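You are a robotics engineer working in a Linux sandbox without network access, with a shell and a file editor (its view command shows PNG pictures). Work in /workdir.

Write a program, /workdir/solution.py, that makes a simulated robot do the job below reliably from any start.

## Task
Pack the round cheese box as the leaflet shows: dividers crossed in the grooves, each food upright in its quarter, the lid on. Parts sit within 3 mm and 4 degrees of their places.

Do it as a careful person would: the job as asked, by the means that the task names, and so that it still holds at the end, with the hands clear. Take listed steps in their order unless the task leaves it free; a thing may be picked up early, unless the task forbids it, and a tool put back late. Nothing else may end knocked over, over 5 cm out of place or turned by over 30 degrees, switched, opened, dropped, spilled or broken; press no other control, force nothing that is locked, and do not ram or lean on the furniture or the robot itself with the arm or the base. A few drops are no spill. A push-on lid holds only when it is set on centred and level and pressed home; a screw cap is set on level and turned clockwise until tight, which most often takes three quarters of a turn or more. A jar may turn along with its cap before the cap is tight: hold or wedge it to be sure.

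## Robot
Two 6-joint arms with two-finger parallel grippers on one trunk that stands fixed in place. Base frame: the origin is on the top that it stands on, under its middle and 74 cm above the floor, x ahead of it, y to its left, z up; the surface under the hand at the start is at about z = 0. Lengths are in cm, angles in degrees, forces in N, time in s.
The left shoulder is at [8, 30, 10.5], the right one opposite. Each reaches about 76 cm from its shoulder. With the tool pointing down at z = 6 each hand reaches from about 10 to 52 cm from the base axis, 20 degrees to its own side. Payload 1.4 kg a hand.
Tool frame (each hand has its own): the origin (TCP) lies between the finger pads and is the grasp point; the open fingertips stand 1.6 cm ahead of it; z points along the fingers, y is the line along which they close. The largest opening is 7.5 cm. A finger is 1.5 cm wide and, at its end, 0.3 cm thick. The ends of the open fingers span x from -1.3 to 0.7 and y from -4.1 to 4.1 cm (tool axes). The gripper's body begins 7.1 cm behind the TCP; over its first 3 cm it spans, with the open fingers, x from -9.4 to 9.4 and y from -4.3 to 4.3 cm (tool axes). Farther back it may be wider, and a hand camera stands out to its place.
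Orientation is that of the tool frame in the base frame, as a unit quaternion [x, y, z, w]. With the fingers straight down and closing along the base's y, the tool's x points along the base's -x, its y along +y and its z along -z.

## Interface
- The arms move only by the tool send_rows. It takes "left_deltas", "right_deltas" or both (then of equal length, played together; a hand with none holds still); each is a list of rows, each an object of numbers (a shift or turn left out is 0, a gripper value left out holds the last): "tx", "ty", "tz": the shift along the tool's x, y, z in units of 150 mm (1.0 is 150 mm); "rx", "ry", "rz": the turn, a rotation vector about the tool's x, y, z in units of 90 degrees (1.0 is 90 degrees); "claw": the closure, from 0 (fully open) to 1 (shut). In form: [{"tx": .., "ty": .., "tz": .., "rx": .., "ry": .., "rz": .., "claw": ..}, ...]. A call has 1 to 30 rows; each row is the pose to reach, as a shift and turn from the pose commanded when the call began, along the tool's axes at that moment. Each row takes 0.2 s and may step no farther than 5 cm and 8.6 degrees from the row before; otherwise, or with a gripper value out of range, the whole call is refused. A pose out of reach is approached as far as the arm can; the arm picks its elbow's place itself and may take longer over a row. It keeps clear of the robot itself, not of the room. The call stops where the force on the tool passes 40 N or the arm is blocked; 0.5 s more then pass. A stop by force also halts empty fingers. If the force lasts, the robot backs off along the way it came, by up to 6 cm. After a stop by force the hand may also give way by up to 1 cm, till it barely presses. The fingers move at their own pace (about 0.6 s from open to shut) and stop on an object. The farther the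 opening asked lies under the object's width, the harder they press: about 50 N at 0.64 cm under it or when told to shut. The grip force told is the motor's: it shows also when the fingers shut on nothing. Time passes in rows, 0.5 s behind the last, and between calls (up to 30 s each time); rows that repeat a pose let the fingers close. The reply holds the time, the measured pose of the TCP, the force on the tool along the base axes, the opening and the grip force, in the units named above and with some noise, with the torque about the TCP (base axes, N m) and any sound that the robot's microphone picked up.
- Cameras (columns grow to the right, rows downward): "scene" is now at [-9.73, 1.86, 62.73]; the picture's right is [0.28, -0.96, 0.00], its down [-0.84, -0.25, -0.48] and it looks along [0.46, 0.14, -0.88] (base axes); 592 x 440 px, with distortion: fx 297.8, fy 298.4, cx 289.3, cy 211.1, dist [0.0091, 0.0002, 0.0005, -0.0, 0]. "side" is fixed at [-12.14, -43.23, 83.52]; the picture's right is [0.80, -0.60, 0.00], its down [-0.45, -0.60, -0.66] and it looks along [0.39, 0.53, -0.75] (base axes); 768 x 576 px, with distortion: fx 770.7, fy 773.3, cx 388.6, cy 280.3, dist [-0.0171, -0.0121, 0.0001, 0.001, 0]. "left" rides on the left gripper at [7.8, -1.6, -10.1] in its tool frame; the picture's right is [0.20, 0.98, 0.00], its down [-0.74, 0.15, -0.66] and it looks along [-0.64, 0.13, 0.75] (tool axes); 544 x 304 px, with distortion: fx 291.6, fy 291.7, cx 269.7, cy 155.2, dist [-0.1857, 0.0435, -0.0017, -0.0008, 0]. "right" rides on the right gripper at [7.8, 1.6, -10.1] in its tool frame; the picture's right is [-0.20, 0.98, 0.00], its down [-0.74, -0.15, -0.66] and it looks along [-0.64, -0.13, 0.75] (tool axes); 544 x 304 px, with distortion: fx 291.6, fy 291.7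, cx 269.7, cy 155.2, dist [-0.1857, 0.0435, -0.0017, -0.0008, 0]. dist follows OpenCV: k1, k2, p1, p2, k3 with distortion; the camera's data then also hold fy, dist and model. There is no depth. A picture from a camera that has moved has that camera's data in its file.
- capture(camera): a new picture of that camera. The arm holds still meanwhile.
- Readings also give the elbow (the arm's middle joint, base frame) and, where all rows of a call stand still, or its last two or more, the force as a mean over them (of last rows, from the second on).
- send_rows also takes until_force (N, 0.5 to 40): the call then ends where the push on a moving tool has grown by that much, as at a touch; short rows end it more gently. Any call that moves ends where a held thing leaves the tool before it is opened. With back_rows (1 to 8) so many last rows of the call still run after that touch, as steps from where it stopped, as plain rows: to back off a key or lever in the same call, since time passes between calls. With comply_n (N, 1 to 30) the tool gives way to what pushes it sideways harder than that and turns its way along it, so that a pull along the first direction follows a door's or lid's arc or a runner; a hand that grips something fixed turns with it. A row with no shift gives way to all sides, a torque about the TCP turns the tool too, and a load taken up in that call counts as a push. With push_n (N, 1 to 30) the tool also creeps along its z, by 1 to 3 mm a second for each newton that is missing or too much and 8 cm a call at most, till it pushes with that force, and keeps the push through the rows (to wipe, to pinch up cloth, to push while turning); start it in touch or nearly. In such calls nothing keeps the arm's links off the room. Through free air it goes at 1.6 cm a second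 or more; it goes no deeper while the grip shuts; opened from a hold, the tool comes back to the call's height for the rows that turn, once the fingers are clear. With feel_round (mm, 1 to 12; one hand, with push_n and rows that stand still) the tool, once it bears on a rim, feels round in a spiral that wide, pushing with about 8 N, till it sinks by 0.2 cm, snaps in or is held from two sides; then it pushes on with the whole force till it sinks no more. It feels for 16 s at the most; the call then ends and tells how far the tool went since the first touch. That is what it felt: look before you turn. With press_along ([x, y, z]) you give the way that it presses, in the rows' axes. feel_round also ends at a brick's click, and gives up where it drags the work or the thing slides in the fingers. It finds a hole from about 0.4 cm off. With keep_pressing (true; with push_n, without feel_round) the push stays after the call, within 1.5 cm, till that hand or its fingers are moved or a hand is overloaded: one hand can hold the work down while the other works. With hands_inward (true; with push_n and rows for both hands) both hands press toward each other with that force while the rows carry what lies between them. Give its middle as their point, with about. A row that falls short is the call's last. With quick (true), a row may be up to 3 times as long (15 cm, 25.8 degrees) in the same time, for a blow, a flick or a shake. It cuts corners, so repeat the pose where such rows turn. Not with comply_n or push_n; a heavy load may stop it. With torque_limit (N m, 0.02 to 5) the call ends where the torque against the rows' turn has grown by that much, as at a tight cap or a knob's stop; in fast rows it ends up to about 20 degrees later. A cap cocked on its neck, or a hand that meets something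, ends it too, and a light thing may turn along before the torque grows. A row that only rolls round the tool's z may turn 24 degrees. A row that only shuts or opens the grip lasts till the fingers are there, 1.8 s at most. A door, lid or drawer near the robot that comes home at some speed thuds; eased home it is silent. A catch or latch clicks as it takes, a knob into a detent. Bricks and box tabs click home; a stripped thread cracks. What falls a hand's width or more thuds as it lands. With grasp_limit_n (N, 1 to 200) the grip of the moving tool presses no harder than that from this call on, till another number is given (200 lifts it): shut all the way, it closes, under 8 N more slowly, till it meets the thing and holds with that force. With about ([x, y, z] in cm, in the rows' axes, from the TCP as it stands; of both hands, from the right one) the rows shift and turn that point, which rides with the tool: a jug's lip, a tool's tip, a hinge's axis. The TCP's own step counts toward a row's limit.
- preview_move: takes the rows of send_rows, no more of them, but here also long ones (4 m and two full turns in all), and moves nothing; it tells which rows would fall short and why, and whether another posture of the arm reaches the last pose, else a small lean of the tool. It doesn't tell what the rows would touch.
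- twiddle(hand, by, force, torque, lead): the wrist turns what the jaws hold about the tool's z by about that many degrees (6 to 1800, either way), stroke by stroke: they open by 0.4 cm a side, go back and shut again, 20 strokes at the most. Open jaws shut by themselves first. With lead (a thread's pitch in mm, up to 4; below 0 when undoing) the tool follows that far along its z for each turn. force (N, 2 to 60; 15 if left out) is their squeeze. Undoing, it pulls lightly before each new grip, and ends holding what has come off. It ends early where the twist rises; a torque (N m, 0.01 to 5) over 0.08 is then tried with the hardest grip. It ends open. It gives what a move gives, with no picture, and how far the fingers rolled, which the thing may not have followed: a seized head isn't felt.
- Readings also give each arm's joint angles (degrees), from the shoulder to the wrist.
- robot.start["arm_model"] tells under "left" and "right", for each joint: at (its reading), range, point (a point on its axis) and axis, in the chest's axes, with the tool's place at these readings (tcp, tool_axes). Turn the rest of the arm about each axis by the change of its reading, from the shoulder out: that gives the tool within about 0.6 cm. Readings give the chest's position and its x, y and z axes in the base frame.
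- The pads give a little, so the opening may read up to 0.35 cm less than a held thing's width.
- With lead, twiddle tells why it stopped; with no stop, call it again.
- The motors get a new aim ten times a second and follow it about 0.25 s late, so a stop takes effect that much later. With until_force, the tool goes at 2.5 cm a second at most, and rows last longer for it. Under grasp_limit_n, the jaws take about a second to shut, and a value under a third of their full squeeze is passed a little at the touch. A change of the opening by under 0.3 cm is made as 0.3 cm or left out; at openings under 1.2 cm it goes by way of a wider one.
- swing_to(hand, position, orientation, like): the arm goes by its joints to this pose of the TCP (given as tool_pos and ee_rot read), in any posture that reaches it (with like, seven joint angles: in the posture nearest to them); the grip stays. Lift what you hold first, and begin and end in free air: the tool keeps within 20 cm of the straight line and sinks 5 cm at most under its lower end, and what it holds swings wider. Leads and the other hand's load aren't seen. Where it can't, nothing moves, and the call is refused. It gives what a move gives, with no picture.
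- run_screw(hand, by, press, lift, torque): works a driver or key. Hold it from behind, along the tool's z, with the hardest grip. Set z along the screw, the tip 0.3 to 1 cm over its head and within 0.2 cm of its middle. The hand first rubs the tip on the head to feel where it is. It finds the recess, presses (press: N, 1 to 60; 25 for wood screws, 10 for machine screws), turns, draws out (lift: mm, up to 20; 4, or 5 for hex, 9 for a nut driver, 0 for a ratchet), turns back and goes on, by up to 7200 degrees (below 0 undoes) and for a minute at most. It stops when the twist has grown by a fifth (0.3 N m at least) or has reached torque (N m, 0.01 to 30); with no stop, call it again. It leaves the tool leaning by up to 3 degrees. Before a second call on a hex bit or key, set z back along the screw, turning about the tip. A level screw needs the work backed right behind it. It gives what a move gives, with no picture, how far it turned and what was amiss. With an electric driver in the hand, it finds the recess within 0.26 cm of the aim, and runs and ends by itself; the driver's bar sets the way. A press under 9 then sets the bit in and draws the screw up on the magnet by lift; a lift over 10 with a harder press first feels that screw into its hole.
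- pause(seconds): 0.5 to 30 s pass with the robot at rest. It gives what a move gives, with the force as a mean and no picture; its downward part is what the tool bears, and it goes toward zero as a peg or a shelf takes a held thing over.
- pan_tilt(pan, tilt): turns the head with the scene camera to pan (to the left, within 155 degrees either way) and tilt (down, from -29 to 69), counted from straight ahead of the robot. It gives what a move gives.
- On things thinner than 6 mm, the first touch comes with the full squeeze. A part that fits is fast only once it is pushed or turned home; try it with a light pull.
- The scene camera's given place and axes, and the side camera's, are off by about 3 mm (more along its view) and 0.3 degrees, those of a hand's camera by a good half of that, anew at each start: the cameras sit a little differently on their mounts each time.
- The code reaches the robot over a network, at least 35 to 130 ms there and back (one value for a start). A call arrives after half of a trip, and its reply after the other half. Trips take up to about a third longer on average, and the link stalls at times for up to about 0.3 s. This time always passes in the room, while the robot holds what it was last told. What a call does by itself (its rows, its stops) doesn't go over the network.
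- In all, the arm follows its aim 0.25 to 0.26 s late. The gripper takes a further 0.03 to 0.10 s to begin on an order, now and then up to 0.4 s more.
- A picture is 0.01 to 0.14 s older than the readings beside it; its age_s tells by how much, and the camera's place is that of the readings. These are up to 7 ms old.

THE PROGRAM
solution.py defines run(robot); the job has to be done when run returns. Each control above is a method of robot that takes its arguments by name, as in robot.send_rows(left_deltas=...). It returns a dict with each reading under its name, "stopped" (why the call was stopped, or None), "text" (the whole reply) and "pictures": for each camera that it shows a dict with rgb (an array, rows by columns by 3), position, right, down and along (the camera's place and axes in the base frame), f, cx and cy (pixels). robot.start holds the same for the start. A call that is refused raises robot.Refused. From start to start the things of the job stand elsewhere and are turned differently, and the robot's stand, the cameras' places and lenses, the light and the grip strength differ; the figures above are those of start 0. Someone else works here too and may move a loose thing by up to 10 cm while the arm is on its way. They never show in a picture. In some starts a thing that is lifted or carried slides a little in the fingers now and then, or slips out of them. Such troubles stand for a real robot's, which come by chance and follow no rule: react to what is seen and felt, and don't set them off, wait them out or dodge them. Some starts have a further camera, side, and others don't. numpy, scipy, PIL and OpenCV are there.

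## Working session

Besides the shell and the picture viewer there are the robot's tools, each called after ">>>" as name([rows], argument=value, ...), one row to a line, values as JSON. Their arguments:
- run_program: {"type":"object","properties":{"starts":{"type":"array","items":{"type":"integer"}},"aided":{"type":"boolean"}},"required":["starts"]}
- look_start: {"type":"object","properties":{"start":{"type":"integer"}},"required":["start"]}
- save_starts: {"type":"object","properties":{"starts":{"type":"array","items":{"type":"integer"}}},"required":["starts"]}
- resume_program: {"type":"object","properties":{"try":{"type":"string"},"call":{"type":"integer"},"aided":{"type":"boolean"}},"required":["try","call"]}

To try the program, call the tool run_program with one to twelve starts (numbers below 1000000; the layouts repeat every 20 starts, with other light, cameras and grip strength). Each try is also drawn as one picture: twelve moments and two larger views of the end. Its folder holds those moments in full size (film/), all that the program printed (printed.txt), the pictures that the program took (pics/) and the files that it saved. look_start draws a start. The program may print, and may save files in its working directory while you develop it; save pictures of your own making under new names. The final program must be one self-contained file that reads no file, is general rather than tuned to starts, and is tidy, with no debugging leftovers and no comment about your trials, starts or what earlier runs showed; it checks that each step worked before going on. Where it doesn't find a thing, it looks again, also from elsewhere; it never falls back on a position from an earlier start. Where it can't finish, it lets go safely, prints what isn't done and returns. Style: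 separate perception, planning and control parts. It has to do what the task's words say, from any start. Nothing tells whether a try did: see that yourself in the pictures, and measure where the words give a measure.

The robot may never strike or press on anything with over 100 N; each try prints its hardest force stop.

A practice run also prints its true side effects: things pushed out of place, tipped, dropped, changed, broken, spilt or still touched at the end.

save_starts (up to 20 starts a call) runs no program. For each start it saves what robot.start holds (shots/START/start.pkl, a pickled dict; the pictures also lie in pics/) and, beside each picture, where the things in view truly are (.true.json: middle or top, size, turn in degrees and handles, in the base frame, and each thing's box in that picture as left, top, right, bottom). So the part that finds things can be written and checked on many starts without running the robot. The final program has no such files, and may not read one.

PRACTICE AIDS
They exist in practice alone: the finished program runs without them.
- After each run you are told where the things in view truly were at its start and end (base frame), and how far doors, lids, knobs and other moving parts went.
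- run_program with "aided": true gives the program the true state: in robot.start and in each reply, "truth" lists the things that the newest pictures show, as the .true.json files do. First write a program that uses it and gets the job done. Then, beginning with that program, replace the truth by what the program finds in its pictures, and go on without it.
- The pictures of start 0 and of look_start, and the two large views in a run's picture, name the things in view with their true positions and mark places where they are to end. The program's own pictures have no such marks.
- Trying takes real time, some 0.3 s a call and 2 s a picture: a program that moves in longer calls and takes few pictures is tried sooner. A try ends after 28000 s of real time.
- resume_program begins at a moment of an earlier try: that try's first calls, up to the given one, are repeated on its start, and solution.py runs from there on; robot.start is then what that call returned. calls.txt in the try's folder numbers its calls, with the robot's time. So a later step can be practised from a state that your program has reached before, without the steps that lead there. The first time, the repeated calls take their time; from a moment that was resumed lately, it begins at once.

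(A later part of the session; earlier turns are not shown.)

```bash
cd /workdir; tail -n +331 src/p2_perception.py
```

```text
        return thing.middle(self.place(thing))

    def relative(self, item, to, x=None):
        return invert(self.place(to, x)) @ self.place(item, x)

    def things(self):
        """The things whose places are known."""
        return [thing for thing, carrier in self.carrier.items() if not {thing, carrier} & self.lost]

    def load(self, hand):
        return next((thing for thing in self.things() if self.carrier[thing] == hand), None)

    def distance(self, points, ignore=()):
        """From the points to the nearest thing, or to the table."""
        return np.minimum.reduce([points[..., 2] + 0.3] + [thing.distance(apply(invert(self.place(thing)), points))
                                                           for thing in self.things() if thing not in ignore])

    def put(self, thing, T, sigma, carrier=None):
        """Begin anew with the thing at the pose T on its carrier."""
        self.anchor[thing], self.carrier[thing] = T, carrier
        self.reset(thing, sigma)
        self.lost.discard(thing)

    def forget(self, thing):
        """The thing, and so what it carries, has to be searched for."""
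        if self.carrier.get(thing) in HANDS:
            self.hand_over(thing, None)
            self.dropped.add(thing)
        self.lost.add(thing)

    def swap(self, a, b):
        for table in (self.slots, self.anchor, self.carrier):
            table[a], table[b] = table[b], table[a]

    def hand_over(self, thing, carrier, sigma=np.zeros(6), turn=np.eye(4)):
        """The thing moves with the carrier from now on; its frame is turned and then trusted to sigma."""
        anchor, J = self.linearise(lambda x: self.relative(thing, carrier, x) @ turn)
        change = np.eye(len(self.mean))
        change[self.slots[thing]] = J
        self.cov = change @ self.cov @ change.T
        self.carrier[thing], self.anchor[thing], self.mean[self.slots[thing]] = carrier, anchor, 0
        self.unsettle(thing, sigma)

    def linearise(self, function):
        T = function(self.mean + np.vstack([0 * self.mean, 1e-4 * np.eye(len(self.mean))]))
        return T[0], untwist(invert(T[0]) @ T[1:]).T / 1e-4

    def fuse(self, function, measured, information, pull=np.zeros(6), noise=np.zeros((6, 6))):
        """Take in a measurement of the pose function(x), given in information form."""
        before = self.mean
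        for _ in range(3):
            T, J = self.linearise(lambda x: invert(measured) @ function(x))
            error = untwist(T) + J @ (before - self.mean)
            gain = self.cov @ J.T @ np.linalg.inv(np.eye(6) + information @ (J @ self.cov @ J.T + noise))
            self.mean = before + gain @ (pull - information @ error)
        self.cov = self.cov - gain @ information @ J @ self.cov
        self.cov = (self.cov + self.cov.T) / 2

    def constrain(self, thing, to, measured, sigma, frame=np.eye(4)):
        """Take in that a frame on the thing has this pose relative to a carrier; sigma may be infinite."""
        self.fuse(lambda x: self.relative(thing, to, x) @ frame, measured, np.diag(np.array(sigma, float) ** -2))


class Vision:
    """Takes pictures and feeds what they show into the belief."""

    def __init__(self, robot, belief):
        self.robot, self.belief = robot, belief
        self.random = np.random.default_rng(0)
        self.bare = np.zeros((0, 3))
        self.mistaken = []  # things, each with a point at which it only seemed to be

    def capture(self, camera):
        return self.view(camera, self.robot.capture(camera=camera)["pictures"][camera])

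    def overview(self):
        """A picture from the head, from which the trays are mapped."""
        view = self.capture("scene")
        self.belief.trays, self.bare = find_trays(view)
        return view

    def spots(self, thing):
        """Where the thing may rest: on the table and its trays or, after a fall, on top of the box."""
        x, y = grid(np.arange(6, 58, 0.6), np.arange(-42, 72, 0.6))
        spots = np.c_[x, y, 0 * x + TRAY_FLOOR / 2]
        for box in self.belief.carrier:
            if isinstance(box, Box) and thing in self.belief.dropped:
                over = np.linalg.norm(spots - self.belief.place(box)[:3, 3], axis=1) < box.radius
                spots = np.vstack([spots, spots[over] + box.rib_top * Z])
        return spots

    def bare_spots(self, part):
        """Spots on the trays with room for the part to stand."""
        return self.bare[self.bare[:, 2] > part.radius + 0.8] * (1, 1, 0) + TRAY_FLOOR * Z

    def view(self, camera, picture):
        belief, view = self.belief, View(camera, picture)
        if camera in HANDS:
            belief.note_reading(camera, view.read_pose @ invert(belief.linkages[camera].mount))
        else:
            belief.head = view.read_pose
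        view.pose = belief.camera(camera)
        world = invert(view.pose)
        for hand in HANDS:
            T = world @ belief.tool(hand)
            for finger in finger_corners(FINGER[:, 0], belief.opening[hand]):
                for sections in zip(finger, finger[1:]):
                    view.hide(T, np.vstack(sections), 5 if hand == camera else 3)
            view.hide(T, PALM)
            centres, radii = belief.linkages[hand].balls(belief.tool(hand))
            shown = radii > (4 if hand == camera else 1)
            for centre, radius in zip(apply(world, centres)[shown], radii[shown]):
                view.hide(pose(p=centre), spokes(12) * radius * 0.9, 1)
        return view

    def unblocked(self, view, thing, T):
        """A test for points of the thing at the true pose T: does no other thing hide them?"""
        belief, eye = self.belief, view.pose[:3, 3]
        others = [(other, invert(belief.place(other))) for other in belief.things()
                  if other is not thing and not isinstance(other, Leaflet)]

        def test(points):
            clear = np.ones(len(points), bool)
            for other, frame in others:
                start, middle = apply(frame @ T, points), other.height / 2 * Z
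                sight, reach = apply(frame, eye[None]) - start, np.hypot(other.radius, other.height / 2)
                nearest = dot(middle - start, unit(sight))[:, None]
                close = np.linalg.norm(start + nearest * unit(sight) - middle, axis=1) < reach
                steps = np.clip(nearest + np.arange(-reach, reach, 0.3), 0.5, np.linalg.norm(sight, axis=1)[:, None])
                rays = start[close, None] + steps[close, :, None] * unit(sight)[close, None]
                clear[close] &= other.distance(rays).min(1) > 0.08
            return clear
        return test

    def noise(self, view, thing, T):
        """Covariance of a fit's error from small faults in the model and the lens, and from a grip's squash."""
        eye = invert(T)[:3, 3]
        distance = np.linalg.norm(eye)
        bias = 0.01 + 0.15 * distance / view.focal[0] + 0.03 * (self.belief.carrier[thing] in HANDS)
        noise = np.diag([1.5 * bias] * 3 + [np.degrees(bias / thing.radius)] * 3) ** 2
        noise[:3, :3] += np.outer(eye, eye) * (bias / thing.radius) ** 2
        return noise

    def search(self, view, thing, doubt=np.zeros(6)):
        belief = self.belief
        expected, J = belief.linearise(lambda x: invert(belief.camera(view.camera, x)) @ belief.place(thing, x))
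        spread = J @ belief.cov @ J.T + self.noise(view, thing, expected) + belief.spread(thing, doubt)
        return Search(view, thing, expected, spread, self.unblocked(view, thing, belief.place(thing)))

    def observe(self, view, thing, doubt=np.zeros(6)):
        """Update the belief from the picture. True: seen; False: not there; None: out of view.

        doubt is how far the thing may have shifted unnoticed; it counts only if the picture says so.
        """
        belief, search = self.belief, self.search(view, thing, doubt)
        if belief.carrier[thing] in HANDS:
            fit = search.run(self.random, 0)
        else:
            in_passing = not doubt.any() and search.blur > 5
            fit = search.run(self.random, 0.75 if in_passing else min(0.3, search.blur / 40))
        if fit is None:
            return None
        off = untwist(invert(search.expected) @ fit.pose)

        def surprise(spread):
            return off @ np.linalg.solve(np.eye(6) + fit.information @ spread, fit.information @ off)

        if not is_sound(fit) or surprise(search.spread) > 40:
            return False
        if surprise(search.spread - belief.spread(thing, doubt)) > surprise(search.spread) + 10:
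            belief.unsettle(thing, doubt)
        belief.fuse(lambda x: invert(belief.camera(view.camera, x)) @ belief.place(thing, x),
                    fit.pose, fit.information, fit.pull, self.noise(view, thing, fit.pose))
        view.pose = belief.camera(view.camera)
        return True

    def assume(self, thing, T):
        """Believe that the thing stands level on the ground, at about the pose T."""
        belief = self.belief
        if not isinstance(thing, Part):
            z, z_sigma = 0, 0.02
        elif any(tray.inset(T[None, :3, 3])[0] > 1 for tray in belief.trays):
            z, z_sigma = TRAY_FLOOR, 0.03
        else:
            z, z_sigma = TRAY_FLOOR / 2, TRAY_FLOOR / 2
        yaw, yaw_sigma = heading(T[:, 0]), 4 if thing.symmetry else 0.01
        if isinstance(thing, Box):
            yaw = heading(belief.place(thing)[:, 0]) if thing in belief.carrier else -90
        belief.put(thing, pose(about(Z, yaw), (*T[:2, 3], z)), [0.6, 0.6, z_sigma, 0.1, 0.1, yaw_sigma])

    def discover(self, view, thing):
        """Look for the thing standing wherever no known thing does; False if it isn't there."""
        belief, options = self.belief, []
        for T in scan(view, thing, thing.postures()[0], self.spots(thing), 5):
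            if belief.distance(thing.middle(T)[None], [thing])[0] > 0.3 * thing.height:
                with belief.supposing():
                    self.assume(thing, T)
                    fit = self.search(view, thing).run(self.random)
                if is_sound(fit):
                    options.append(fit)
        if options:
            self.assume(thing, view.pose @ max(options, key=fit_merit).pose)
            if not self.observe(view, thing, NUDGED / 10):
                belief.forget(thing)
        return thing in belief.things()

    def agreement(self, views, part, T, moves, blur):
        """How well the pictures, and the room that there is, agree with the part being at T after each of the moves."""
        scores = []
        for view in views:
            seen_at, unblocked = invert(view.pose) @ T, self.unblocked(view, part, T)
            eye = invert(seen_at)[:3, 3]
            edges, patches = thinned(part.edges(eye), 50), part.patches(eye)
            span = np.clip(blur * view.focal[0] / np.linalg.norm(eye), 1.5, 8)
            match, seen = colour_match(view, seen_at @ moves, patches)
            scores.append(edge_score(view, seen_at @ moves, edges, span, unblocked(edges[:, :3]))
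                          + mean_seen(match, seen & unblocked(patches[:, :3])))
        room = self.belief.distance(apply(T @ moves, part.hull()), [part]).min(-1)
        return np.mean(scores, 0) + 0.5 * np.minimum(room + 0.1, 0)

    def odds(self, part, T):
        """What speaks for a place besides the pictures. A part that has toppled points away from where it was."""
        way = (part.middle(T) - self.belief.middle(part)) * (1, 1, 0)
        errors = sum(other is part and np.linalg.norm(point - part.middle(T)) < 3 for other, point in self.mistaken)
        return 0.03 * dot(unit(way) + Z, T[:3, 2]) - 0.008 * np.linalg.norm(way) - 0.25 * errors

    def without_twins(self, view, part):
        """The view, with the known parts of this kind masked."""
        view = copy(view)
        view.free = view.free.copy()
        for other in self.belief.things():
            if type(other) is type(part) and other is not part:
                view.hide(invert(view.pose) @ self.belief.place(other), other.hull(), 1)
        return view

    def try_out(self, view, part, T):
        """Believe that the part is at about T, and test that in the picture."""
        if isinstance(part, Food) and tilt_of(T) < 8 and T[2, 3] < 1:
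            self.assume(part, T)
        else:
            self.belief.put(part, T, 0.3 * part.wobble())
        return self.observe(view, part, NUDGED / 10)

    def locate(self, views, part, spots):
        """Look near the spots for a part that may lie or lean in any way; False if the last picture denies it."""
        middle, last = pose(p=part.height / 2 * Z), views[-1]
        views = [self.without_twins(view, part) for view in views]
        options = [(0, T @ posture.pose) for view in views for posture in part.postures()
                   for T in scan(view, part, posture, spots, max(2, 6 // len(views)))]
        for step, kept in ((0.0, 16), (1.0, 12), (0.7, 8), (0.5, 6), (0.35, 4), (0.22, 3), (0.14, 2), (0.08, 1)):
            for k, (_, T) in enumerate(options):
                draws = np.vstack([np.zeros(6), self.random.standard_normal((250 if step else 0, 6))])
                moves = middle @ twist(step * draws * part.wobble()) @ invert(middle)
                scores = self.agreement(views, part, T, moves, step / 2 or 0.6)
                options[k] = scores.max() + self.odds(part, T), T @ moves[scores.argmax()]
            options = sorted(options, key=lambda option: -option[0])[:kept]
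        for _, T in options:
            with self.belief.supposing():
                seen = self.try_out(last, part, T)
            if seen:
                self.try_out(last, part, T)
                return True
        return False

    def notch_height(self, view, divider):
        """Positive if the picture shows a gap in the divider's upper half, negative for the lower."""
        T = invert(view.pose) @ self.belief.place(divider)
        x, z = np.meshgrid(np.r_[-1.4, 1.4, np.arange(-0.4, 0.5, 0.1)], (0.6, 1.1, 1.6, 2.8, 3.3, 3.8))
        pixels = view.project(T, np.stack([x, 0 * x, z], -1))
        tone = view.sample(view.tone, pixels)
        gap = np.linalg.norm(tone[:, 2:] - tone[:, :2].mean(1, keepdims=True), axis=-1)
        squareness = abs(unit(invert(T)[:3, 3])[1]) * view.shows(pixels).all()
        return (gap[3:].mean(0).max() - gap[:3].mean(0).max()) * squareness

    def tell_dividers_apart(self, view, up, down):
        if self.notch_height(view, up) < self.notch_height(view, down):
            self.belief.swap(up, down)

    def find_notch(self, views, divider):
        """Turn a divider's frame end over end, if its notch is on the other edge."""
        if (sum(self.notch_height(view, divider) for view in views) > 0) != divider.notch_up:
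            self.belief.hand_over(divider, None, turn=pose(about(Y, 180), divider.height * Z))

    def find_grooves(self, view, box):
        """Turn the box's frame, by less than 45 degrees, so that its x runs through a pair of grooves."""
        belief = self.belief
        T = invert(view.pose) @ belief.place(box)
        options = []
        for yaw in np.arange(-45, 45, 0.5):
            turned = T @ pose(about(Z, yaw))
            edges = box.groove_edges(invert(turned)[:3, 3])
            pixels, normal = view.normals(turned, edges)
            step = view.sample(view.tone, pixels + 1.5 * normal) - view.sample(view.tone, pixels - 1.5 * normal)
            options.append(((np.clip(edge_strength(step, edges[:, 9:]), -0.3, 0.3) * view.shows(pixels)).sum(), yaw))
        support, yaw = max(options)
        if support > np.median(options, 0)[0] + 4:
            belief.hand_over(box, None, [0.05, 0.05, 0, 0, 0, 1], pose(about(Z, yaw)))
            box.grooves_known = True
```

```bash
cd /workdir; cat src/p3_planning.py src/p4_control.py
```

```text
# ======================================================================================
# Planning
# ======================================================================================

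HEADROOM = 1.4     # of a hand over the things
SAG = 1.4          # by which what it carries may slide down
JOINT_MARGIN = 4
STEEPEST_GRIP = 55  # from the vertical
STAND_OFF = 7  # from which one hand comes in to take a part from the other
LET_GO = 1.4   # by which that other then opens
DRAG = 2.0     # how far a divider is pulled when it lies too close to something

Grasp = namedtuple("Grasp", "hand grip turn kind score")  # kind is the Grips that grip is one of


def other_hand(hand):
    return HANDS[hand == HANDS[0]]


def mast_distance(points):
    """The head's mast stands at the origin and leans back."""
    return np.minimum(drum_distance(points, 7.0, 0, 11),
                      drum_distance(points + np.multiply.outer(points[..., 2], 0.1 * X), 4.0, 0, 70))


def lowest(thing, T):
    return apply(T, thing.hull())[..., 2].min()


def blend(count):
    """Fractions of a move, easing in and out; the largest step is about 1.5 / count."""
    s = np.arange(1, count + 1) / count
    return s * s * (3 - 2 * s)


def straight(start, end, step):
    """Poses along a straight line, no more than step apart."""
    move = untwist(invert(start) @ end)
    count = int(1.5 * max(np.linalg.norm(move[:3]) / step, np.linalg.norm(move[3:]) / 4)) + 1
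    return start @ twist(np.outer(blend(count), move))


class Planner:
    """Chooses poses and routes for the hands, from the belief."""

    def __init__(self, belief):
        self.belief, self.linkages = belief, belief.linkages
        self.random = np.random.default_rng(0)
        self.variety = 0.0  # how freely it departs from the best choice, which may have failed before

    def rest_pose(self, hand):
        """Out of the other arm's way and of the head's view, without swinging out to the right."""
        yaw, reach, height, pitch = (108, 40, 15, 20) if hand == "left" else (0, 24, 30, 50)
        return tool_pose(self.linkages[hand].base + reach * level(yaw) + height * Z, yaw, pitch)

    def nearest_hand(self, point):
        return min(HANDS, key=lambda hand: np.linalg.norm(point - self.linkages[hand].base))

    def free_height(self, laden=False):
        """The height above which nothing is in the way."""
        belief = self.belief
        tops = [apply(belief.place(thing), thing.hull())[:, 2].max() for thing in belief.things()
                if isinstance(thing, Part) and belief.carrier[thing] not in HANDS]
        return max([Box.height, *tops]) + HEADROOM + SAG * laden

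    def distance(self, points, ignore=()):
        return np.minimum.reduce([self.belief.distance(points, ignore), mast_distance(points),
                                  *(tray.distance(points) for tray in self.belief.trays)])

    def arm_gap(self, hand, T, other_pose, fingers=finger_edges(MAX_OPENING)[::9]):
        return ball_gap(*self.linkages[hand].balls(T, fingers),
                        *self.linkages[other_hand(hand)].balls(other_pose, fingers))

    def clearance(self, hand, T, opening, ignore=()):
        """The least gap from the arm, its foot left out, to the things that it doesn't hold."""
        centres, radii = self.linkages[hand].balls(T, finger_edges(opening))
        return (self.distance(centres[..., 1:, :], [*ignore, self.belief.load(hand)]) - radii[1:]).min(-1)

    def freedom(self, hand, T):
        """Positive where the arm can take the true pose T; 1 or more where it can with ease."""
        linkage, reading = self.linkages[hand], self.belief.reading_for(hand, T, rounds=1)
        return np.minimum((linkage.slack(reading) - JOINT_MARGIN) / 12, linkage.self_gap(reading) / 2)

    def strain(self, hand, T):
        """How far the wrist is turned from straight, where the arm is known best."""
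        angles = self.linkages[hand].solve(T)[0]
        return np.abs(angles[..., 5]) / 300 + np.abs(angles[..., 4]) / 100

    def opening(self, hand, T, part, width):
        """How wide to open round the part at the tool pose T, sharing the room with its surroundings."""
        plays = np.linspace(*part.play, 8)
        room = [min(play / 2, self.clearance(hand, T, width + play, [part]) + 0.05) for play in plays]
        return width + plays[np.argmax(room)]

    def rate(self, hand, part, place, grips, width):
        """How well the hand can grip or release the part at the place, in each of its turns; -inf if not."""
        T = place @ part.turns() @ grips[..., None, :, :]
        lifted = raised(T, Box.height + HEADROOM + SAG - lowest(part, place))
        freedom = np.minimum(self.freedom(hand, T), self.freedom(hand, lifted))
        score = np.full(freedom.shape, -np.inf)
        able = (freedom > 0) & (-T[..., 2, 2] > np.cos(np.radians(STEEPEST_GRIP)))
        if able.any():
            T = T[able]
            gap = self.clearance(hand, T, width + part.play[0], [part])
            apart = self.arm_gap(hand, T, self.rest_pose(other_hand(hand)))
            rating = (2 * np.minimum(gap / 0.5, 1) + 0.5 * np.minimum(gap, 1.5) + np.minimum(freedom[able], 1)
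                      - self.strain(hand, T) + self.variety * self.random.random(len(T)))
            score[able] = np.where((gap > -0.1) & (apart > 2.5), rating, -np.inf)
        return score

    def best_grasp(self, part, start, kinds, onward):
        """The best grip of these kinds with either hand, or None; onward(hand) rates what is to follow."""
        options = []
        for hand, grips in product(HANDS, kinds):
            pick = self.rate(hand, part, start, grips.poses, grips.width)
            scores = grips.merits + pick.max(1) + onward(hand)
            k = scores.argmax()
            if np.isfinite(scores[k]):
                turn = part.turns()[pick[k].argmax()]
                options.append(Grasp(hand, grips.poses[k], turn, grips, scores[k]))
        return max(options, default=None, key=lambda grasp: grasp.score)

    def grasp(self, part, start, goal):
        """The best way to take the part from the start to the goal with one grip, or None."""
        grips = part.grips()
        return self.best_grasp(part, start, [grips],
                               lambda hand: self.rate(hand, part, goal, grips.poses, grips.width).max(1))

    def rescue(self, part, goal):
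        """The best way to pick the part up at all, or None; rather with the hand that is far from the goal."""
        start, last = self.belief.place(part), self.nearest_hand(goal[:3, 3])
        kinds = [part.grips(), *(part.rescue_grips() if tilt_of(start) > 30 else ())]
        return self.best_grasp(part, start, kinds, lambda hand: 1.5 * (hand != last))

    def drag(self, divider):
        """How to touch a lying divider, or None, and which way to pull it for more room and easier reach."""
        start, ways = self.belief.place(divider), DRAG * spokes(24)
        hulls = apply(start, divider.hull()) + ways[:, None]
        hulls[..., 2] = np.maximum(hulls[..., 2], 0.8)
        room = np.minimum(self.distance(hulls, [divider]), 1)
        reach = np.min([np.linalg.norm(hulls.mean(1) - self.linkages[hand].base, axis=1) for hand in HANDS], 0)
        scores = room.min(1) + room.mean(1) - np.abs(reach - 30) / 10 + self.variety * self.random.random(len(ways)) / 4
        return self.best_grasp(divider, start, [divider.touches()], lambda hand: 0), ways[scores.argmax()]

    def turn_for(self, part, goal):
        """The best of its equal turns in which to bring the held part to the goal, or None."""
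        hand = self.belief.carrier[part]
        scores = self.rate(hand, part, goal, self.belief.relative(hand, part), self.belief.opening[hand])
        return part.turns()[scores.argmax()] if np.isfinite(scores.max()) else None

    def relay(self, part, goal, origin, spots):
        """Where to stand the held part for another grip to take it on: where it came from, or on a spot; or None."""
        ring = spots[:, None] + 2 * Z + np.vstack([spokes(12) * (part.radius + 1), spokes(6) * part.radius / 2])
        spots = spots[self.distance(ring, [part]).min(1) > 1.5]
        reach = np.max([np.linalg.norm(spots - self.linkages[hand].base, axis=1) for hand in HANDS], 0)
        places = list(pose(p=spots[np.argsort(reach)][:40:5]))
        if tilt_of(origin) < 1 and origin[2, 3] < Box.floor:
            places.insert(0, origin)
        return next((place for place in places
                     if self.turn_for(part, place) is not None and self.grasp(part, place, goal)), None)

    def hand_gap(self, hand, T, opening):
        """How far the hand keeps from the other one, shut or letting go, when it is at T in that one's tool frame."""
        other = other_hand(hand)
        gaps = [ball_gap(*self.linkages[hand].housing(T), *self.linkages[other].housing(np.eye(4))) - 2]
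        for span in self.belief.opening[other] + np.array([0, LET_GO]):
            gaps += [finger_distance(apply(T, finger_edges(opening)), span).min(-1),
                     finger_distance(apply(invert(T), finger_edges(span)), opening).min(-1)]
        return np.minimum.reduce(gaps)

    def offers(self, hand):
        """Some poses in which the hand can hold its load out between the arms."""
        x, y, z, yaw, pitch, roll = self.random.uniform((20, -12, 11, -90, -20, -70), (42, 12, 22, 90, 70, 70), (5000, 6)).T
        spot = np.c_[x, y, z]
        T = tool_pose(spot, heading(spot - self.linkages[hand].base) + yaw, pitch, roll)
        T = T[np.minimum(self.freedom(hand, T), self.freedom(hand, T @ pose(p=-STAND_OFF * Z))) > 0.6]
        load = self.belief.load(hand)
        low = apply(T @ self.belief.relative(load, hand), load.hull())[..., 2].min(-1)
        return T[(low > self.free_height(laden=True)) & (self.clearance(hand, T, MAX_OPENING) > 2.5)]

    def meeting(self, part, goal):
        """Where to hold out the part, and the grasp with which the other hand takes it on towards the goal."""
        giver, grips, turns = self.belief.carrier[part], part.grips(), part.turns()
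        taker, offers = other_hand(giver), self.offers(giver)
        onward = np.maximum(self.rate(taker, part, goal, grips.poses, grips.width).max(1), -5)
        takes = self.belief.relative(part, giver) @ turns @ grips.poses[:, None]
        gap = self.hand_gap(taker, takes, grips.width + part.play[1])
        scores = (grips.merits + onward)[:, None] + 2 * np.minimum(gap, 1.2) + 0.2 * self.random.random(gap.shape)
        for k, turn in np.argwhere(gap > 0.3)[np.argsort(-scores[gap > 0.3])][:20]:
            T = offers @ takes[k, turn]
            ease = np.minimum(self.freedom(taker, T), self.freedom(taker, T @ pose(p=-STAND_OFF * Z)))
            able = (ease > 0.6) & (np.abs(tool_angles(T)[1]) < 72)
            T, offer, ease = T[able], offers[able], ease[able]
            apart = np.minimum(self.arm_gap(taker, T, offer, np.zeros((0, 3))), self.clearance(taker, T, MAX_OPENING))
            rating = (np.minimum(ease, 1.5) + np.minimum(apart, 4) / 2 - T[:, 2, 3] / 15
                      - self.strain(taker, T) - self.strain(giver, offer))
            if (apart > 2.2).any():
                grasp = Grasp(taker, grips.poses[k], turns[turn], grips, scores[k, turn])
                return offer[np.where(apart > 2.2, rating, -np.inf).argmax()], grasp
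        raise Setback(f"the {part.name} can't be brought to its place")

    def viewpoint(self, hand, target, distance, turn, pitch):
        """A tool pose whose camera sees the target beside the fingers, as near to the wish as may be; or None.

        turn is the wished heading of the view, counted from that of the target from the arm's base.
        """
        linkage = self.linkages[hand]
        yaw = heading(target - linkage.base) + turn
        yaws, pitches, distances = grid(yaw + np.arange(-100.0, 101, 10), pitch + np.arange(-15.0, 21, 5),
                                        distance * np.array([0.9, 1, 1.12, 1.25, 1.4]))
        T = tool_pose((0, 0, 0), yaws, pitches)
        camera = T @ linkage.mount
        T[:, :3, 3] = target - camera[:, :3, 3] - distances[:, None] * (camera[:, :3, :3] @ unit(Z - 0.24 * Y))
        cost = (np.abs(yaws - yaw) / 40 + np.abs(pitches - pitch) / 20 + 4 * np.abs(distances / distance - 1)
                + self.variety * self.random.random(len(T)))
        able = (self.freedom(hand, T) > 0.4) & (T[:, 2, 3] > self.free_height() + TIP[2])
        T, cost = T[able], cost[able]
        links, sizes = linkage.links(T)
        share = np.linspace(0.1, 1, 7)
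        sight = (T @ linkage.mount)[:, None, :3, 3] * (1 - share[:, None]) + np.outer(share, target)
        able = ((self.clearance(hand, T, MAX_OPENING) > 1.5)
                & (self.arm_gap(hand, T, self.belief.tool(other_hand(hand))) > 3.5)
                & (ball_gap(sight, share * distance / 4, links[:, Linkage.UPPER_ARM], sizes[Linkage.UPPER_ARM]) > 0))
        return T[able][cost[able].argmin()] if able.any() else None

    def shortfall(self, hand, readings):
        """By how much a path keeps less room than it should; near its ends, it only has to gain room."""
        belief, linkage, load = self.belief, self.linkages[hand], self.belief.load(hand)
        T = belief.tool(hand, reading=readings)
        margins = [self.clearance(hand, T, belief.opening[hand]) - 1.2,
                   self.arm_gap(hand, T, belief.tool(other_hand(hand))) - 3,
                   (linkage.slack(readings) - JOINT_MARGIN) / 3, 2 * (linkage.self_gap(readings) - 0.5)]
        if load:
            hull = apply(T @ belief.relative(load, hand), load.hull())
            margins.append(self.distance(hull, [load]).min(-1) - 1.2 - SAG)
        gain = 0.1 * np.r_[0, np.linalg.norm(np.diff(T[:, :3, 3], axis=0), axis=1).cumsum()]
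        return sum((np.minimum(np.minimum(m[0] + gain, m[-1] + gain[-1] - gain), 0) - m).max().clip(0) for m in margins)

    def route(self, hand, start, end, step):
        """Poses to command from the start to the end: the joints turn evenly, with the least detour that is clear."""
        linkage, samples = self.linkages[hand], np.linspace(0, 1, 31)
        turns = linkage.solve(end)[0] - linkage.solve(start)[0]
        halfway = linkage.turned(start, turns / 2)
        sizes = np.r_[0, np.geomspace(1.5, 16, 60)][:, None]
        shifts = sizes * unit(self.random.standard_normal((len(sizes), 3)) + 1.5 * Z)
        detours = linkage.solve(pose(p=shifts) @ halfway)[0] - linkage.solve(halfway)[0]

        def path(s, detour):
            return linkage.turned(start, np.outer(s, turns) + np.outer(np.sin(np.pi * s), detour))

        least, best = 1.3, None
        for detour in detours:
            short = self.shortfall(hand, path(samples, detour))
            if short < least - 0.1:
                least, best = short, detour
            if least < 0.15:
                break
        if best is None:
            raise Setback(f"there is no clear route for the {hand} hand")
        T = path(samples, best)
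        moves = np.linalg.norm(untwist(invert(T[:-1]) @ T[1:]).reshape(-1, 2, 3), axis=-1)
        return path(blend(int(1.5 * len(moves) * (moves / (step, 7)).max()) + 2), best)


# ======================================================================================
# Control
# ======================================================================================

class Arm:
    """Moves one hand to true poses, by way of the belief's calibration."""

    STIFFNESS = 6    # N per cm
    LEAST_FELT = 16  # N; the joints' friction hides smaller forces

    def __init__(self, robot, belief, planner, hand):
        self.robot, self.belief, self.planner, self.hand = robot, belief, planner, hand
        self.linkage = belief.linkages[hand]
        self.aim = belief.reading[hand]  # the pose last commanded
        self.trim = np.zeros(6)          # by how much the joints have trailed their command, beyond friction
        self.span = 0.0                  # the width of what it last closed on

    @property
    def pose(self):
        return self.belief.tool(self.hand)

    @property
    def opening(self):
        return self.belief.opening[self.hand]

    def joints(self, T=None):
        return self.linkage.solve(self.belief.reading[self.hand] if T is None else T)[0]

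    def send(self, aims, opening=None, **options):
        """Command up to 30 poses. True if the call ran to its end, False if it stopped at a touch."""
        rows = [dict(zip(("tx", "ty", "tz", "rx", "ry", "rz"), move.tolist()))
                for move in untwist(invert(self.aim) @ aims) / (15, 15, 15, 90, 90, 90)]
        if opening is not None:
            rows[0]["claw"] = float(np.clip(1 - opening / MAX_OPENING, 0, 1))
        try:
            reply = self.robot.send_rows(**{self.hand + "_deltas": rows}, **options)
        except self.robot.Refused as refusal:
            raise Setback(f"a move of the {self.hand} hand was refused: {refusal}") from None
        for hand in HANDS:
            self.belief.note_reading(hand, read_tool(reply, hand))
            self.belief.opening[hand] = reply[hand + "_grip_width"]
        reading, stopped = self.belief.reading[self.hand], reply["stopped"]
        if stopped and "as much as was asked" in stopped:
            along = unit(aims[-1, :3, 3] - self.aim[:3, 3])
            self.aim = pose(p=along * (dot(reading[:3, 3] - self.aim[:3, 3], along) + 0.3)) @ self.aim
            return False
        if stopped or "out of reach" in reply["text"]:
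            self.aim = reading
            raise Setback(f"the {self.hand} hand was stopped: {stopped or 'out of reach'}")
        self.aim = aims[-1]
        return True

    @staticmethod
    def drag(turns):
        """By how much friction keeps the joints behind their command after these turns."""
        return 0.25 * np.tanh(turns / 0.4)

    def aim_for(self, target):
        reading = self.belief.reading_for(self.hand, target)
        return self.linkage.turned(reading, self.trim + self.drag(self.joints(reading) - self.joints()))

    def follow(self, aims, **options):
        """Move through free air; what the arm then trails beyond its friction is made up for from now on."""
        before = self.joints()
        for part in np.array_split(np.concatenate([aims, aims[-1:]]), len(aims) // 30 + 1):
            self.send(part, **options)
        lag = self.joints(self.aim) - self.joints() - self.drag(self.joints() - before)
        self.trim = np.clip(0.7 * self.trim + 0.3 * lag, -1.5, 1.5)

    def travel(self, target, **options):
        """Go a long way, round whatever is in between."""
        step = 2.6 if self.belief.load(self.hand) else 3.8
        self.follow(self.planner.route(self.hand, self.aim, self.aim_for(target), step), **options)

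    def slide(self, target, step=1.5, **options):
        """Go in a straight line."""
        self.follow(straight(self.aim, self.aim_for(target), step), **options)

    def settle(self, target, tolerance):
        """Work the arm against its friction until it is at the target; height matters less."""
        trim = self.trim
        for _ in range(7):
            shift, turn = self.pose[:3, 3] - target[:3, 3], untwist(invert(self.pose) @ target)[3:]
            if np.linalg.norm(shift * (1, 1, 0.4)) < tolerance and np.linalg.norm(turn) < 8 * tolerance:
                return
            self.slide(target, 1.0)
        self.trim = trim

    def push(self, target, force):
        """Go straight to the target and so far below it that the soft arm bears on it with this force."""
        aim = self.aim_for(raised(target, -force / self.STIFFNESS))
        self.send(straight(self.aim, aim, 0.5)[:30], until_force=max(force, self.LEAST_FELT))

    def stroke(self, shift):
        """Move along what it bears on."""
        self.send(straight(self.aim, pose(p=shift) @ self.aim, 0.4))

    def rise(self, height):
        if height > 0.3:
            self.slide(raised(self.pose, height))

    def back_off(self):
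        """Open a little, and draw back along the fingers."""
        self.open(self.opening + LET_GO)
        self.slide(self.pose @ pose(p=-STAND_OFF * Z))

    def open(self, opening):
        self.send(np.array([self.aim] * 2), opening)

    def close(self, width, force):
        self.span = width
        self.send(np.array([self.aim] * 7), 0, grasp_limit_n=force)
        for _ in range(3):
            before = self.opening
            self.send(self.aim[None])
            if abs(self.opening - before) < 0.06:
                break

    def holds(self):
        return max(self.span - 0.6, 0.15) < self.opening < self.span + 0.3
```

```bash
cd /workdir; cat src/p5_job.py
```

```text
# ======================================================================================
# The job
# ======================================================================================

GRIPPED = np.array([0.06, 0.3, 0.04, 1.5, 0.4, 1.5])     # how far the fingers move a part as they close
SET_DOWN = np.array([0.1, 0.1, 0.12, 1, 1, 0.5])         # and as they open
IN_GROOVES = np.array([0.07, 0.04, 0.1, 0.3, 0.3, 0.3])  # how far a divider may be off its seat when let go
FREE = np.inf
DROP = 0.2  # from which a food is let go, so that the floor doesn't hinder its placing
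ATTEMPTS = 14


class Job:
    def __init__(self, robot):
        self.belief = Belief(robot.start, {hand: Linkage(robot.start, hand) for hand in HANDS})
        self.vision, self.planner = Vision(robot, self.belief), Planner(self.belief)
        self.arms = {hand: Arm(robot, self.belief, self.planner, hand) for hand in HANDS}
        self.box, self.leaflet, self.parts = Box(), Leaflet(), leaflet_steps()
        self.dividers, self.foods, self.lid = self.parts[:2], self.parts[2:-1], self.parts[-1]
        self.calibrated = set()  # hands that have had a good look at the box
        self.doubtful = set()    # parts that were lost and have been found again only from afar
        self.origins = {}        # where each part was last picked up
        self.inspected = False

    # ---- looking

    def doubt(self, thing):
        """How far the thing may have shifted unnoticed."""
        if self.belief.carrier[thing] in HANDS:
            return SLIPPED
        return WEDGED if self.belief.carrier[thing] is self.box and thing not in self.foods else NUDGED

    def read(self, view, *subjects):
        """Update all that the picture shows; tells for each subject whether it was seen."""
        belief, seen = self.belief, {}
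        others = [thing for thing in belief.things()
                  if thing not in (*subjects, self.leaflet, *self.doubtful) and belief.carrier[thing] not in HANDS]
        for thing in sorted([*others, *subjects], key=lambda thing: thing is not self.box):
            doubt = self.doubt(thing) * (thing in subjects)
            seen[thing] = self.vision.observe(view, thing, doubt)
            if seen[thing] is False and thing in subjects:
                seen[thing] = self.vision.observe(view, thing, 3 * doubt) or False
        return [seen[thing] for thing in subjects]

    def look(self, camera, *subjects):
        return self.read(self.vision.capture(camera), *subjects)

    def expect(self, camera, *subjects):
        for thing, seen in zip(subjects, self.look(camera, *subjects)):
            if seen is False and self.belief.carrier[thing] not in HANDS:
                self.belief.forget(thing)
                raise Setback(f"the {thing.name} is not where it was expected")

    def face(self, hand, target, distance, turn=0, pitch=25):
        """Bring an empty hand's camera to bear on the target; False if that can't be done."""
        viewpoint = None if self.belief.load(hand) else self.planner.viewpoint(hand, target, distance, turn, pitch)
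        if viewpoint is not None:
            self.arms[hand].travel(viewpoint, opening=MAX_OPENING)
        return viewpoint is not None

    def rest(self, hand):
        arm, target = self.arms[hand], self.planner.rest_pose(hand)
        if np.linalg.norm(arm.pose[:3, 3] - target[:3, 3]) > 4:
            arm.travel(target)

    def vantages(self):
        """Pictures of the table: from the head, then from the hands as they go over it."""
        for hand in HANDS:
            self.rest(hand)
        yield self.vision.overview()
        for hand, bearings in (("left", (60, 20, -20, -55)), ("right", (15, 45))):
            for bearing in bearings:
                if self.face(hand, self.belief.linkages[hand].base + 30 * level(bearing), 32):
                    yield self.vision.capture(hand)
                    yield self.vision.capture("scene")
            self.rest(hand)

    def missing(self):
        return [thing for thing in (self.box, self.leaflet, *self.parts)
                if thing in self.belief.lost or thing not in self.belief.carrier]

    def find(self, view, thing):
        """Look for a missing thing where it last rested, and then everywhere."""
        belief, vision = self.belief, self.vision
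        seen_before, dropped = thing in belief.carrier, thing in belief.dropped
        if seen_before and not dropped and vision.observe(view, thing, self.doubt(thing)):
            belief.lost.discard(thing)
        elif seen_before and thing in self.parts:
            if vision.locate([view], thing, vision.spots(thing)):
                self.doubtful.add(thing)
        elif vision.discover(view, thing):
            if thing is self.box:
                self.box.grooves_known = False
                self.calibrated.clear()
            if thing in self.dividers and all(divider in belief.things() for divider in self.dividers):
                vision.tell_dividers_apart(view, *self.dividers)

    def survey(self):
        """Search for the missing things, and check that the loose ones are where they were."""
        belief = self.belief
        unchecked = [thing for thing in belief.things() if belief.carrier[thing] is None]
        for view in self.vantages():
            for thing in self.missing():
                self.find(view, thing)
            while unchecked:
                thing = unchecked.pop()
                if self.vision.observe(view, thing) is False:
                    belief.forget(thing)
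                    self.find(view, thing)
            if not self.missing():
                return
        raise Setback("not to be seen: " + ", ".join(thing.name for thing in self.missing()))

    def calibrate(self, hand):
        """Let the hand look at the box from a few sides, which tells the errors of its readings."""
        self.rest(other_hand(hand))
        for turn, pitch, distance in ((0, 22, 27), (40, 15, 23), (-40, 25, 24)):
            if self.face(hand, self.belief.middle(self.box), distance, turn, pitch):
                self.expect(hand, self.box)
                if not self.box.grooves_known:
                    self.vision.find_grooves(self.vision.capture(hand), self.box)
        if not self.box.grooves_known:
            raise Setback("the grooves of the box are not to be seen")
        self.calibrated.add(hand)

    def examine(self, part):
        """Tell from several sides how a part has come to rest, and check that from one more."""
        belief, vision = self.belief, self.vision
        middle, spots = belief.middle(part), vision.spots(part)
        hand = self.planner.nearest_hand(middle)
        self.rest(other_hand(hand))
        views = []
        for camera, turn in (("scene", None), (hand, -70), (hand, 70), (hand, 35), (hand, -25)):
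            if camera == "scene" or self.face(hand, middle, 26, turn, 15 - abs(turn) / 7):
                views.append(vision.capture(camera))
                self.read(views[-1])
        if vision.locate(views, part, spots[np.linalg.norm((spots - middle)[:, :2], axis=1) < 6]):
            if part in self.dividers:
                vision.find_notch(views, part)
            self.face(hand, belief.middle(part), 16 + part.radius, 20, 25)
            if self.look(hand, part)[0]:
                self.doubtful.discard(part)
                return
        vision.mistaken.append((part, middle))
        belief.forget(part)
        raise Setback(f"the {part.name} is not where it seemed to be")

    def inspect(self):
        """Look at the foods in the box from several sides."""
        hand, unseen = self.planner.nearest_hand(self.belief.middle(self.box)), set(self.foods)
        self.rest(other_hand(hand))
        for turn in (70, 0, -70):
            if self.face(hand, self.belief.middle(self.box) + Z, 21, turn, 5):
                box_seen, *seen = self.look(hand, self.box, *self.foods)
                if box_seen is False:
                    raise Setback("the box is not where it was expected")
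                unseen -= {food for food, sight in zip(self.foods, seen) if sight}
        for food in unseen:
            self.belief.forget(food)
        if unseen:
            raise Setback("not in its quarter: " + ", ".join(food.name for food in unseen))

    def confirm(self, hand, part):
        """Look from a corner of the cross whether a divider or the lid is home."""
        T = self.belief.place(self.box)
        corner = heading(T[:, 0]) + 45 - heading(T[:3, 3] - self.belief.linkages[hand].base)
        self.face(hand, T[:3, 3], 28, wrap(corner, 90))
        self.expect(hand, self.box, part)
        if not self.fits(part):
            raise Setback(f"the {part.name} is not home")

    def seat(self, part):
        return self.belief.place(self.box) @ part.seat

    def misfit(self, part):
        """How far the part is from its seat: sideways, in height and in degrees."""
        T = invert(part.seat) @ self.belief.relative(part, self.box)
        turn = abs(wrap(heading(T[:, 0]), part.symmetry)) if part.symmetry else 0
        return np.array([np.hypot(*T[:2, 3]), T[2, 3], np.hypot(tilt_of(T), turn)])

    def fits(self, part, allowance=1.0):
        return (self.misfit(part) < allowance * np.array(part.tolerance)).all()

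    def is_in_box(self, part):
        return part in self.belief.things() and self.belief.carrier[part] is self.box

    def is_packed(self, part, allowance=1.0):
        return self.is_in_box(part) and self.fits(part, allowance)

    # ---- taking and releasing a part

    def transfer(self, part, carrier, sigma):
        self.belief.hand_over(part, carrier, sigma)
        self.belief.dropped.discard(part)
        self.box.filled = {divider.yaw for divider in self.dividers if self.is_in_box(divider)}

    def take(self, part, grasp, back, far):
        """Close in on the part from this far in the direction back, looking on the way, and grip it."""
        belief, arm, hand = self.belief, self.arms[grasp.hand], grasp.hand
        belief.hand_over(part, belief.carrier[part], turn=grasp.turn)

        def target(distance=0.0):
            return pose(p=distance * back) @ belief.place(part) @ grasp.grip

        width, squeeze, sway = grasp.kind.width, grasp.kind.squeeze, grasp.kind.sway
        near = ((apply(belief.place(part), part.hull()) - apply(target(), TIP[None])) @ back).max() + 0.9
        arm.travel(target(far), opening=MAX_OPENING)
        self.expect(hand, part)
        opening = self.planner.opening(hand, target(), part, width)
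        arm.slide(target(near), opening=opening)
        self.expect(hand, part)
        arm.settle(target(near), (opening - width) / 8)
        arm.slide(target(), 0.8)
        arm.settle(target(), 0.13)
        blocked = dot(arm.pose[:3, 3] - target()[:3, 3], back) > 0.6
        if not blocked:
            arm.close(width, squeeze)
        if blocked or not arm.holds():
            arm.open(opening)
            if belief.carrier[part] not in HANDS:
                belief.forget(part)
            raise Setback(f"the fingers did not get hold of the {part.name}")
        self.transfer(part, hand, GRIPPED + (0, 0, 0, sway, 0, 0))
        slid = twist(untwist(belief.relative(part, hand) @ grasp.grip) * (1, 0, 1, 0, 1, 0))
        belief.constrain(part, hand, slid, [FREE, 0.02, FREE, sway, FREE, 0.25], grasp.grip)

    def pull_free(self, divider):
        """Drag a lying divider, by the fingertips on its face, to where the fingers can go round it."""
        touch, way = self.planner.drag(divider)
        if touch is not None:
            arm, T = self.arms[touch.hand], self.belief.place(divider) @ touch.turn @ touch.grip
            self.rest(other_hand(touch.hand))
            arm.travel(raised(T, self.planner.free_height()), opening=touch.kind.width + divider.play[0])
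            arm.slide(raised(T, 0.6))
            arm.settle(raised(T, 0.6), 0.2)
            arm.push(T, 6)
            arm.stroke(way)
            self.lift(touch.hand)

    def pick(self, part):
        """Grip the part where it rests, if possible in a way that also does for its seat."""
        belief, planner = self.belief, self.planner
        if part in self.doubtful:
            self.examine(part)
        self.origins[part] = origin = belief.place(part)
        grasp = planner.grasp(part, origin, self.seat(part)) or planner.rescue(part, self.seat(part))
        if grasp is None:
            self.doubtful.add(part)
            if part in self.dividers:
                self.pull_free(part)
            raise Setback(f"no hand could get at the {part.name}")
        self.rest(other_hand(grasp.hand))
        T = origin @ grasp.turn @ grasp.grip
        back = unit(Z - T[2, 1] * T[:3, 1])
        self.take(part, grasp, back, (planner.free_height() + 0.5 - apply(T, TIP[None])[0, 2]) / back[2])

    def lift(self, hand):
        """Rise until the hand and its load are above the things."""
        arm, load = self.arms[hand], self.belief.load(hand)
        low = apply(arm.pose, finger_edges(arm.opening))[:, 2].min()
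        if load:
            low = min(low, lowest(load, self.belief.place(load)) - SAG)
        arm.rise(self.planner.free_height() - low)

    def check_hold(self, part, *also):
        """Make sure that the part is still held, and see how it sits in the fingers."""
        hand = self.belief.carrier[part]
        if not self.arms[hand].holds():
            raise Setback(f"the {part.name} slipped out")
        self.expect(hand, *also, part)

    def is_held_well(self, part):
        return apply(self.belief.relative(self.belief.carrier[part], part), TIP[None])[0, 2] < part.height - 0.6

    def holder(self, part):
        return self.arms[self.belief.carrier[part]]

    def tool_over(self, part, goal, height=0.0):
        """The tool pose that brings the held part to this height over the goal."""
        return raised(goal @ self.belief.relative(self.belief.carrier[part], part), height)

    def carry(self, part, goal, *also):
        height = self.planner.free_height(laden=True) - lowest(part, goal)
        self.holder(part).travel(self.tool_over(part, goal, height))
        self.check_hold(part, *also)

    def let_go(self, part, carrier):
        arm = self.holder(part)
        opening = self.planner.opening(arm.hand, arm.pose, part, arm.span)
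        self.transfer(part, carrier, SET_DOWN)
        arm.open(opening)
        self.lift(arm.hand)

    def stand(self, part, carrier, floor):
        """Release the part, which comes to stand upright on a floor of this height."""
        self.let_go(part, carrier)
        T = self.belief.relative(part, carrier)
        upright = pose(about(Z, heading(T[:, 0])), (*T[:2, 3], floor))
        self.belief.constrain(part, carrier, upright, [FREE, FREE, 0.02, 0.15, 0.15, FREE])

    def set_aside(self, part, place):
        arm, goal = self.holder(part), place @ self.planner.turn_for(part, place)
        self.carry(part, goal)
        arm.slide(self.tool_over(part, goal, DROP), 0.8)
        arm.settle(self.tool_over(part, goal, DROP), 0.15)
        self.stand(part, None, place[2, 3])

    def pass_on(self, part):
        """Hand the part to the other hand, in the air."""
        giver = self.holder(part)
        offer, grasp = self.planner.meeting(part, self.seat(part))
        giver.travel(offer)
        self.check_hold(part)
        self.belief.unsettle(part, GRIPPED)
        self.take(part, grasp, -(self.belief.place(part) @ grasp.turn @ grasp.grip)[:3, 2], STAND_OFF)
        giver.back_off()

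    # ---- seating a part

    def place_food(self, food, turn):
        arm = self.holder(food)

        def target(height):
            return self.tool_over(food, self.seat(food) @ turn, height)

        self.carry(food, self.seat(food) @ turn, self.box)
        arm.slide(target(Box.height - 0.2))
        arm.settle(target(Box.height - 0.2), 0.15)
        self.check_hold(food, self.box)
        arm.slide(target(0.6), 1.0)
        self.look(arm.hand, self.box)
        arm.settle(target(DROP), 0.06)
        self.stand(food, self.box, Box.floor)
        self.look(arm.hand, self.box, food)

    def line_up(self, part, turn):
        """Hold a divider or the lid exactly over its seat, just short of entering."""
        arm, height = self.holder(part), part.entry - part.seat[2, 3] + 0.5
        arm.slide(self.tool_over(part, self.seat(part) @ turn, height))
        self.check_hold(part, self.box)
        self.look("scene", self.box, part)
        arm.settle(self.tool_over(part, self.seat(part) @ turn, height), 0.07)

    def watch(self, divider):
        """Let the other hand see from the side how the divider sits in the fingers."""
        belief, hand = self.belief, other_hand(self.belief.carrier[divider])
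        middle = belief.middle(divider)
        broadside = heading(belief.place(divider)[:, 1]) - heading(middle - belief.linkages[hand].base)
        if self.face(hand, middle, 28, wrap(broadside, 180), 35):
            belief.unsettle(divider, SLIPPED)
            self.look(hand, self.box, divider)
            self.rest(hand)

    def place_divider(self, divider, turn):
        arm, entry = self.holder(divider), divider.entry - Box.floor
        self.carry(divider, self.seat(divider) @ turn, self.box)
        self.expect("scene", self.box)
        for force in (5, 8, 12):
            self.line_up(divider, turn)
            arm.slide(self.tool_over(divider, self.seat(divider) @ turn, entry - 1), 0.5)
            self.check_hold(divider, self.box)
            _, height, angle = self.misfit(divider)
            if height < entry - 0.5 and angle < 2.5:
                arm.push(self.tool_over(divider, self.seat(divider) @ turn), force)
                self.look(arm.hand, self.box, divider)
            if self.misfit(divider)[1] < divider.height / 4:
                self.let_go(divider, self.box)
                self.belief.put(divider, divider.seat, IN_GROOVES, self.box)
                self.confirm(arm.hand, divider)
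                self.belief.put(divider, divider.seat, IN_GROOVES, self.box)
                return
            self.lift(arm.hand)
            self.watch(divider)
        raise Setback(f"the {divider.name} did not go into its grooves")

    def lid_is_on(self):
        return (self.misfit(self.lid) < (self.lid.tolerance[0], 0.6, 3)).all()

    def place_lid(self, lid, turn):
        self.carry(lid, self.seat(lid) @ turn, self.box)
        self.expect("scene", self.box)
        for force in (20, 25, 30):
            self.line_up(lid, turn)
            self.press_lid(self.tool_over(lid, self.seat(lid) @ turn), force)
            if self.lid_is_on():
                self.leave_lid()
                return
        raise Setback("the lid did not go on")

    def press_lid(self, home, force):
        arm = self.holder(self.lid)
        arm.push(home, force)
        self.look(arm.hand, self.lid)

    def leave_lid(self):
        hand = self.belief.carrier[self.lid]
        self.let_go(self.lid, self.box)
        self.confirm(hand, self.lid)

    def pack(self, part):
        """Bring the part to its seat; where one grip won't do, by way of a tray or of the other hand."""
        belief, planner = self.belief, self.planner
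        place = self.place_food if part in self.foods else self.place_lid if part is self.lid else self.place_divider
        for _ in range(4):
            if belief.carrier[part] not in HANDS:
                self.pick(part)
            if part is self.lid and self.lid_is_on():
                self.press_lid(raised(self.holder(part).pose, -self.misfit(part)[1]), 32)
                return self.leave_lid()
            self.lift(belief.carrier[part])
            self.rest(other_hand(belief.carrier[part]))
            self.check_hold(part)
            turn = planner.turn_for(part, self.seat(part)) if self.is_held_well(part) else None
            if turn is not None:
                return place(part, turn)
            spot = None
            if part not in self.dividers:
                spot = planner.relay(part, self.seat(part), self.origins[part], self.vision.bare_spots(part))
            if spot is None:
                self.pass_on(part)
            else:
                self.set_aside(part, spot)
        raise Setback(f"the {part.name} can't be brought to its place")

    # ---- the whole job

    def withdraw(self):
        """Take both hands away from whatever they were doing, and note what they have lost."""
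        belief = self.belief
        for hand, arm in self.arms.items():
            if belief.load(hand) and not arm.holds():
                belief.forget(belief.load(hand))
        for hand, arm in self.arms.items():
            if not belief.load(hand) and np.linalg.norm(belief.relative(hand, other_hand(hand))[:3, 3]) < STAND_OFF + 1:
                arm.back_off()
            if not (belief.load(hand) is self.lid and self.lid_is_on()):
                with suppress(Setback):
                    self.lift(hand)

    def work(self):
        """Do whatever is still to be done."""
        self.withdraw()
        if self.missing() or not any(self.belief.load(hand) for hand in HANDS):
            self.survey()
        for hand in reversed(HANDS):
            if hand not in self.calibrated and not self.belief.load(hand):
                self.calibrate(hand)
        for part in self.dividers + self.foods:
            if not (self.is_packed(part) if part in self.dividers else self.is_in_box(part)):
                self.pack(part)
                self.planner.variety = 0
        if not self.inspected:
            for allowance in (0.7, 0.8, 1.0):
                self.inspect()
                astray = [food for food in self.foods if not self.fits(food, allowance)]
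                if not astray:
                    break
                for food in astray:
                    self.pack(food)
            self.inspected = True
        if not self.is_packed(self.lid):
            self.pack(self.lid)
        for hand in HANDS:
            self.rest(hand)
        self.expect("scene", self.lid)

    def give_up(self):
        """Put back whatever is held, lowering it until it touches, and tell what is left undone."""
        undone = [part.name for part in self.parts if not self.is_packed(part, 1.2)]
        print("Not done:", ", ".join(undone) or "the last check")
        for hand, arm in self.arms.items():
            load = self.belief.load(hand)
            if load:
                with suppress(Setback):
                    self.lift(hand)
                    self.carry(load, self.origins[load])
                with suppress(Setback):
                    arm.push(raised(arm.pose, TRAY_FLOOR - lowest(load, self.belief.place(load))), 3)
                with suppress(Setback):
                    self.let_go(load, None)
            with suppress(Setback):
                self.lift(hand)
                self.rest(hand)

    def run(self):
        for arm in self.arms.values():
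            yaw = tool_angles(arm.pose)[0]
            arm.slide(tool_pose(arm.pose[:3, 3] - 14 * level(yaw) + 2 * Z, yaw, 10), 3)
        for _ in range(ATTEMPTS):
            try:
                self.work()
                return
            except Setback as setback:
                print(f"Setback: {setback}")
                self.planner.variety += 0.3
        self.give_up()


def run(robot):
    Job(robot).run()
```

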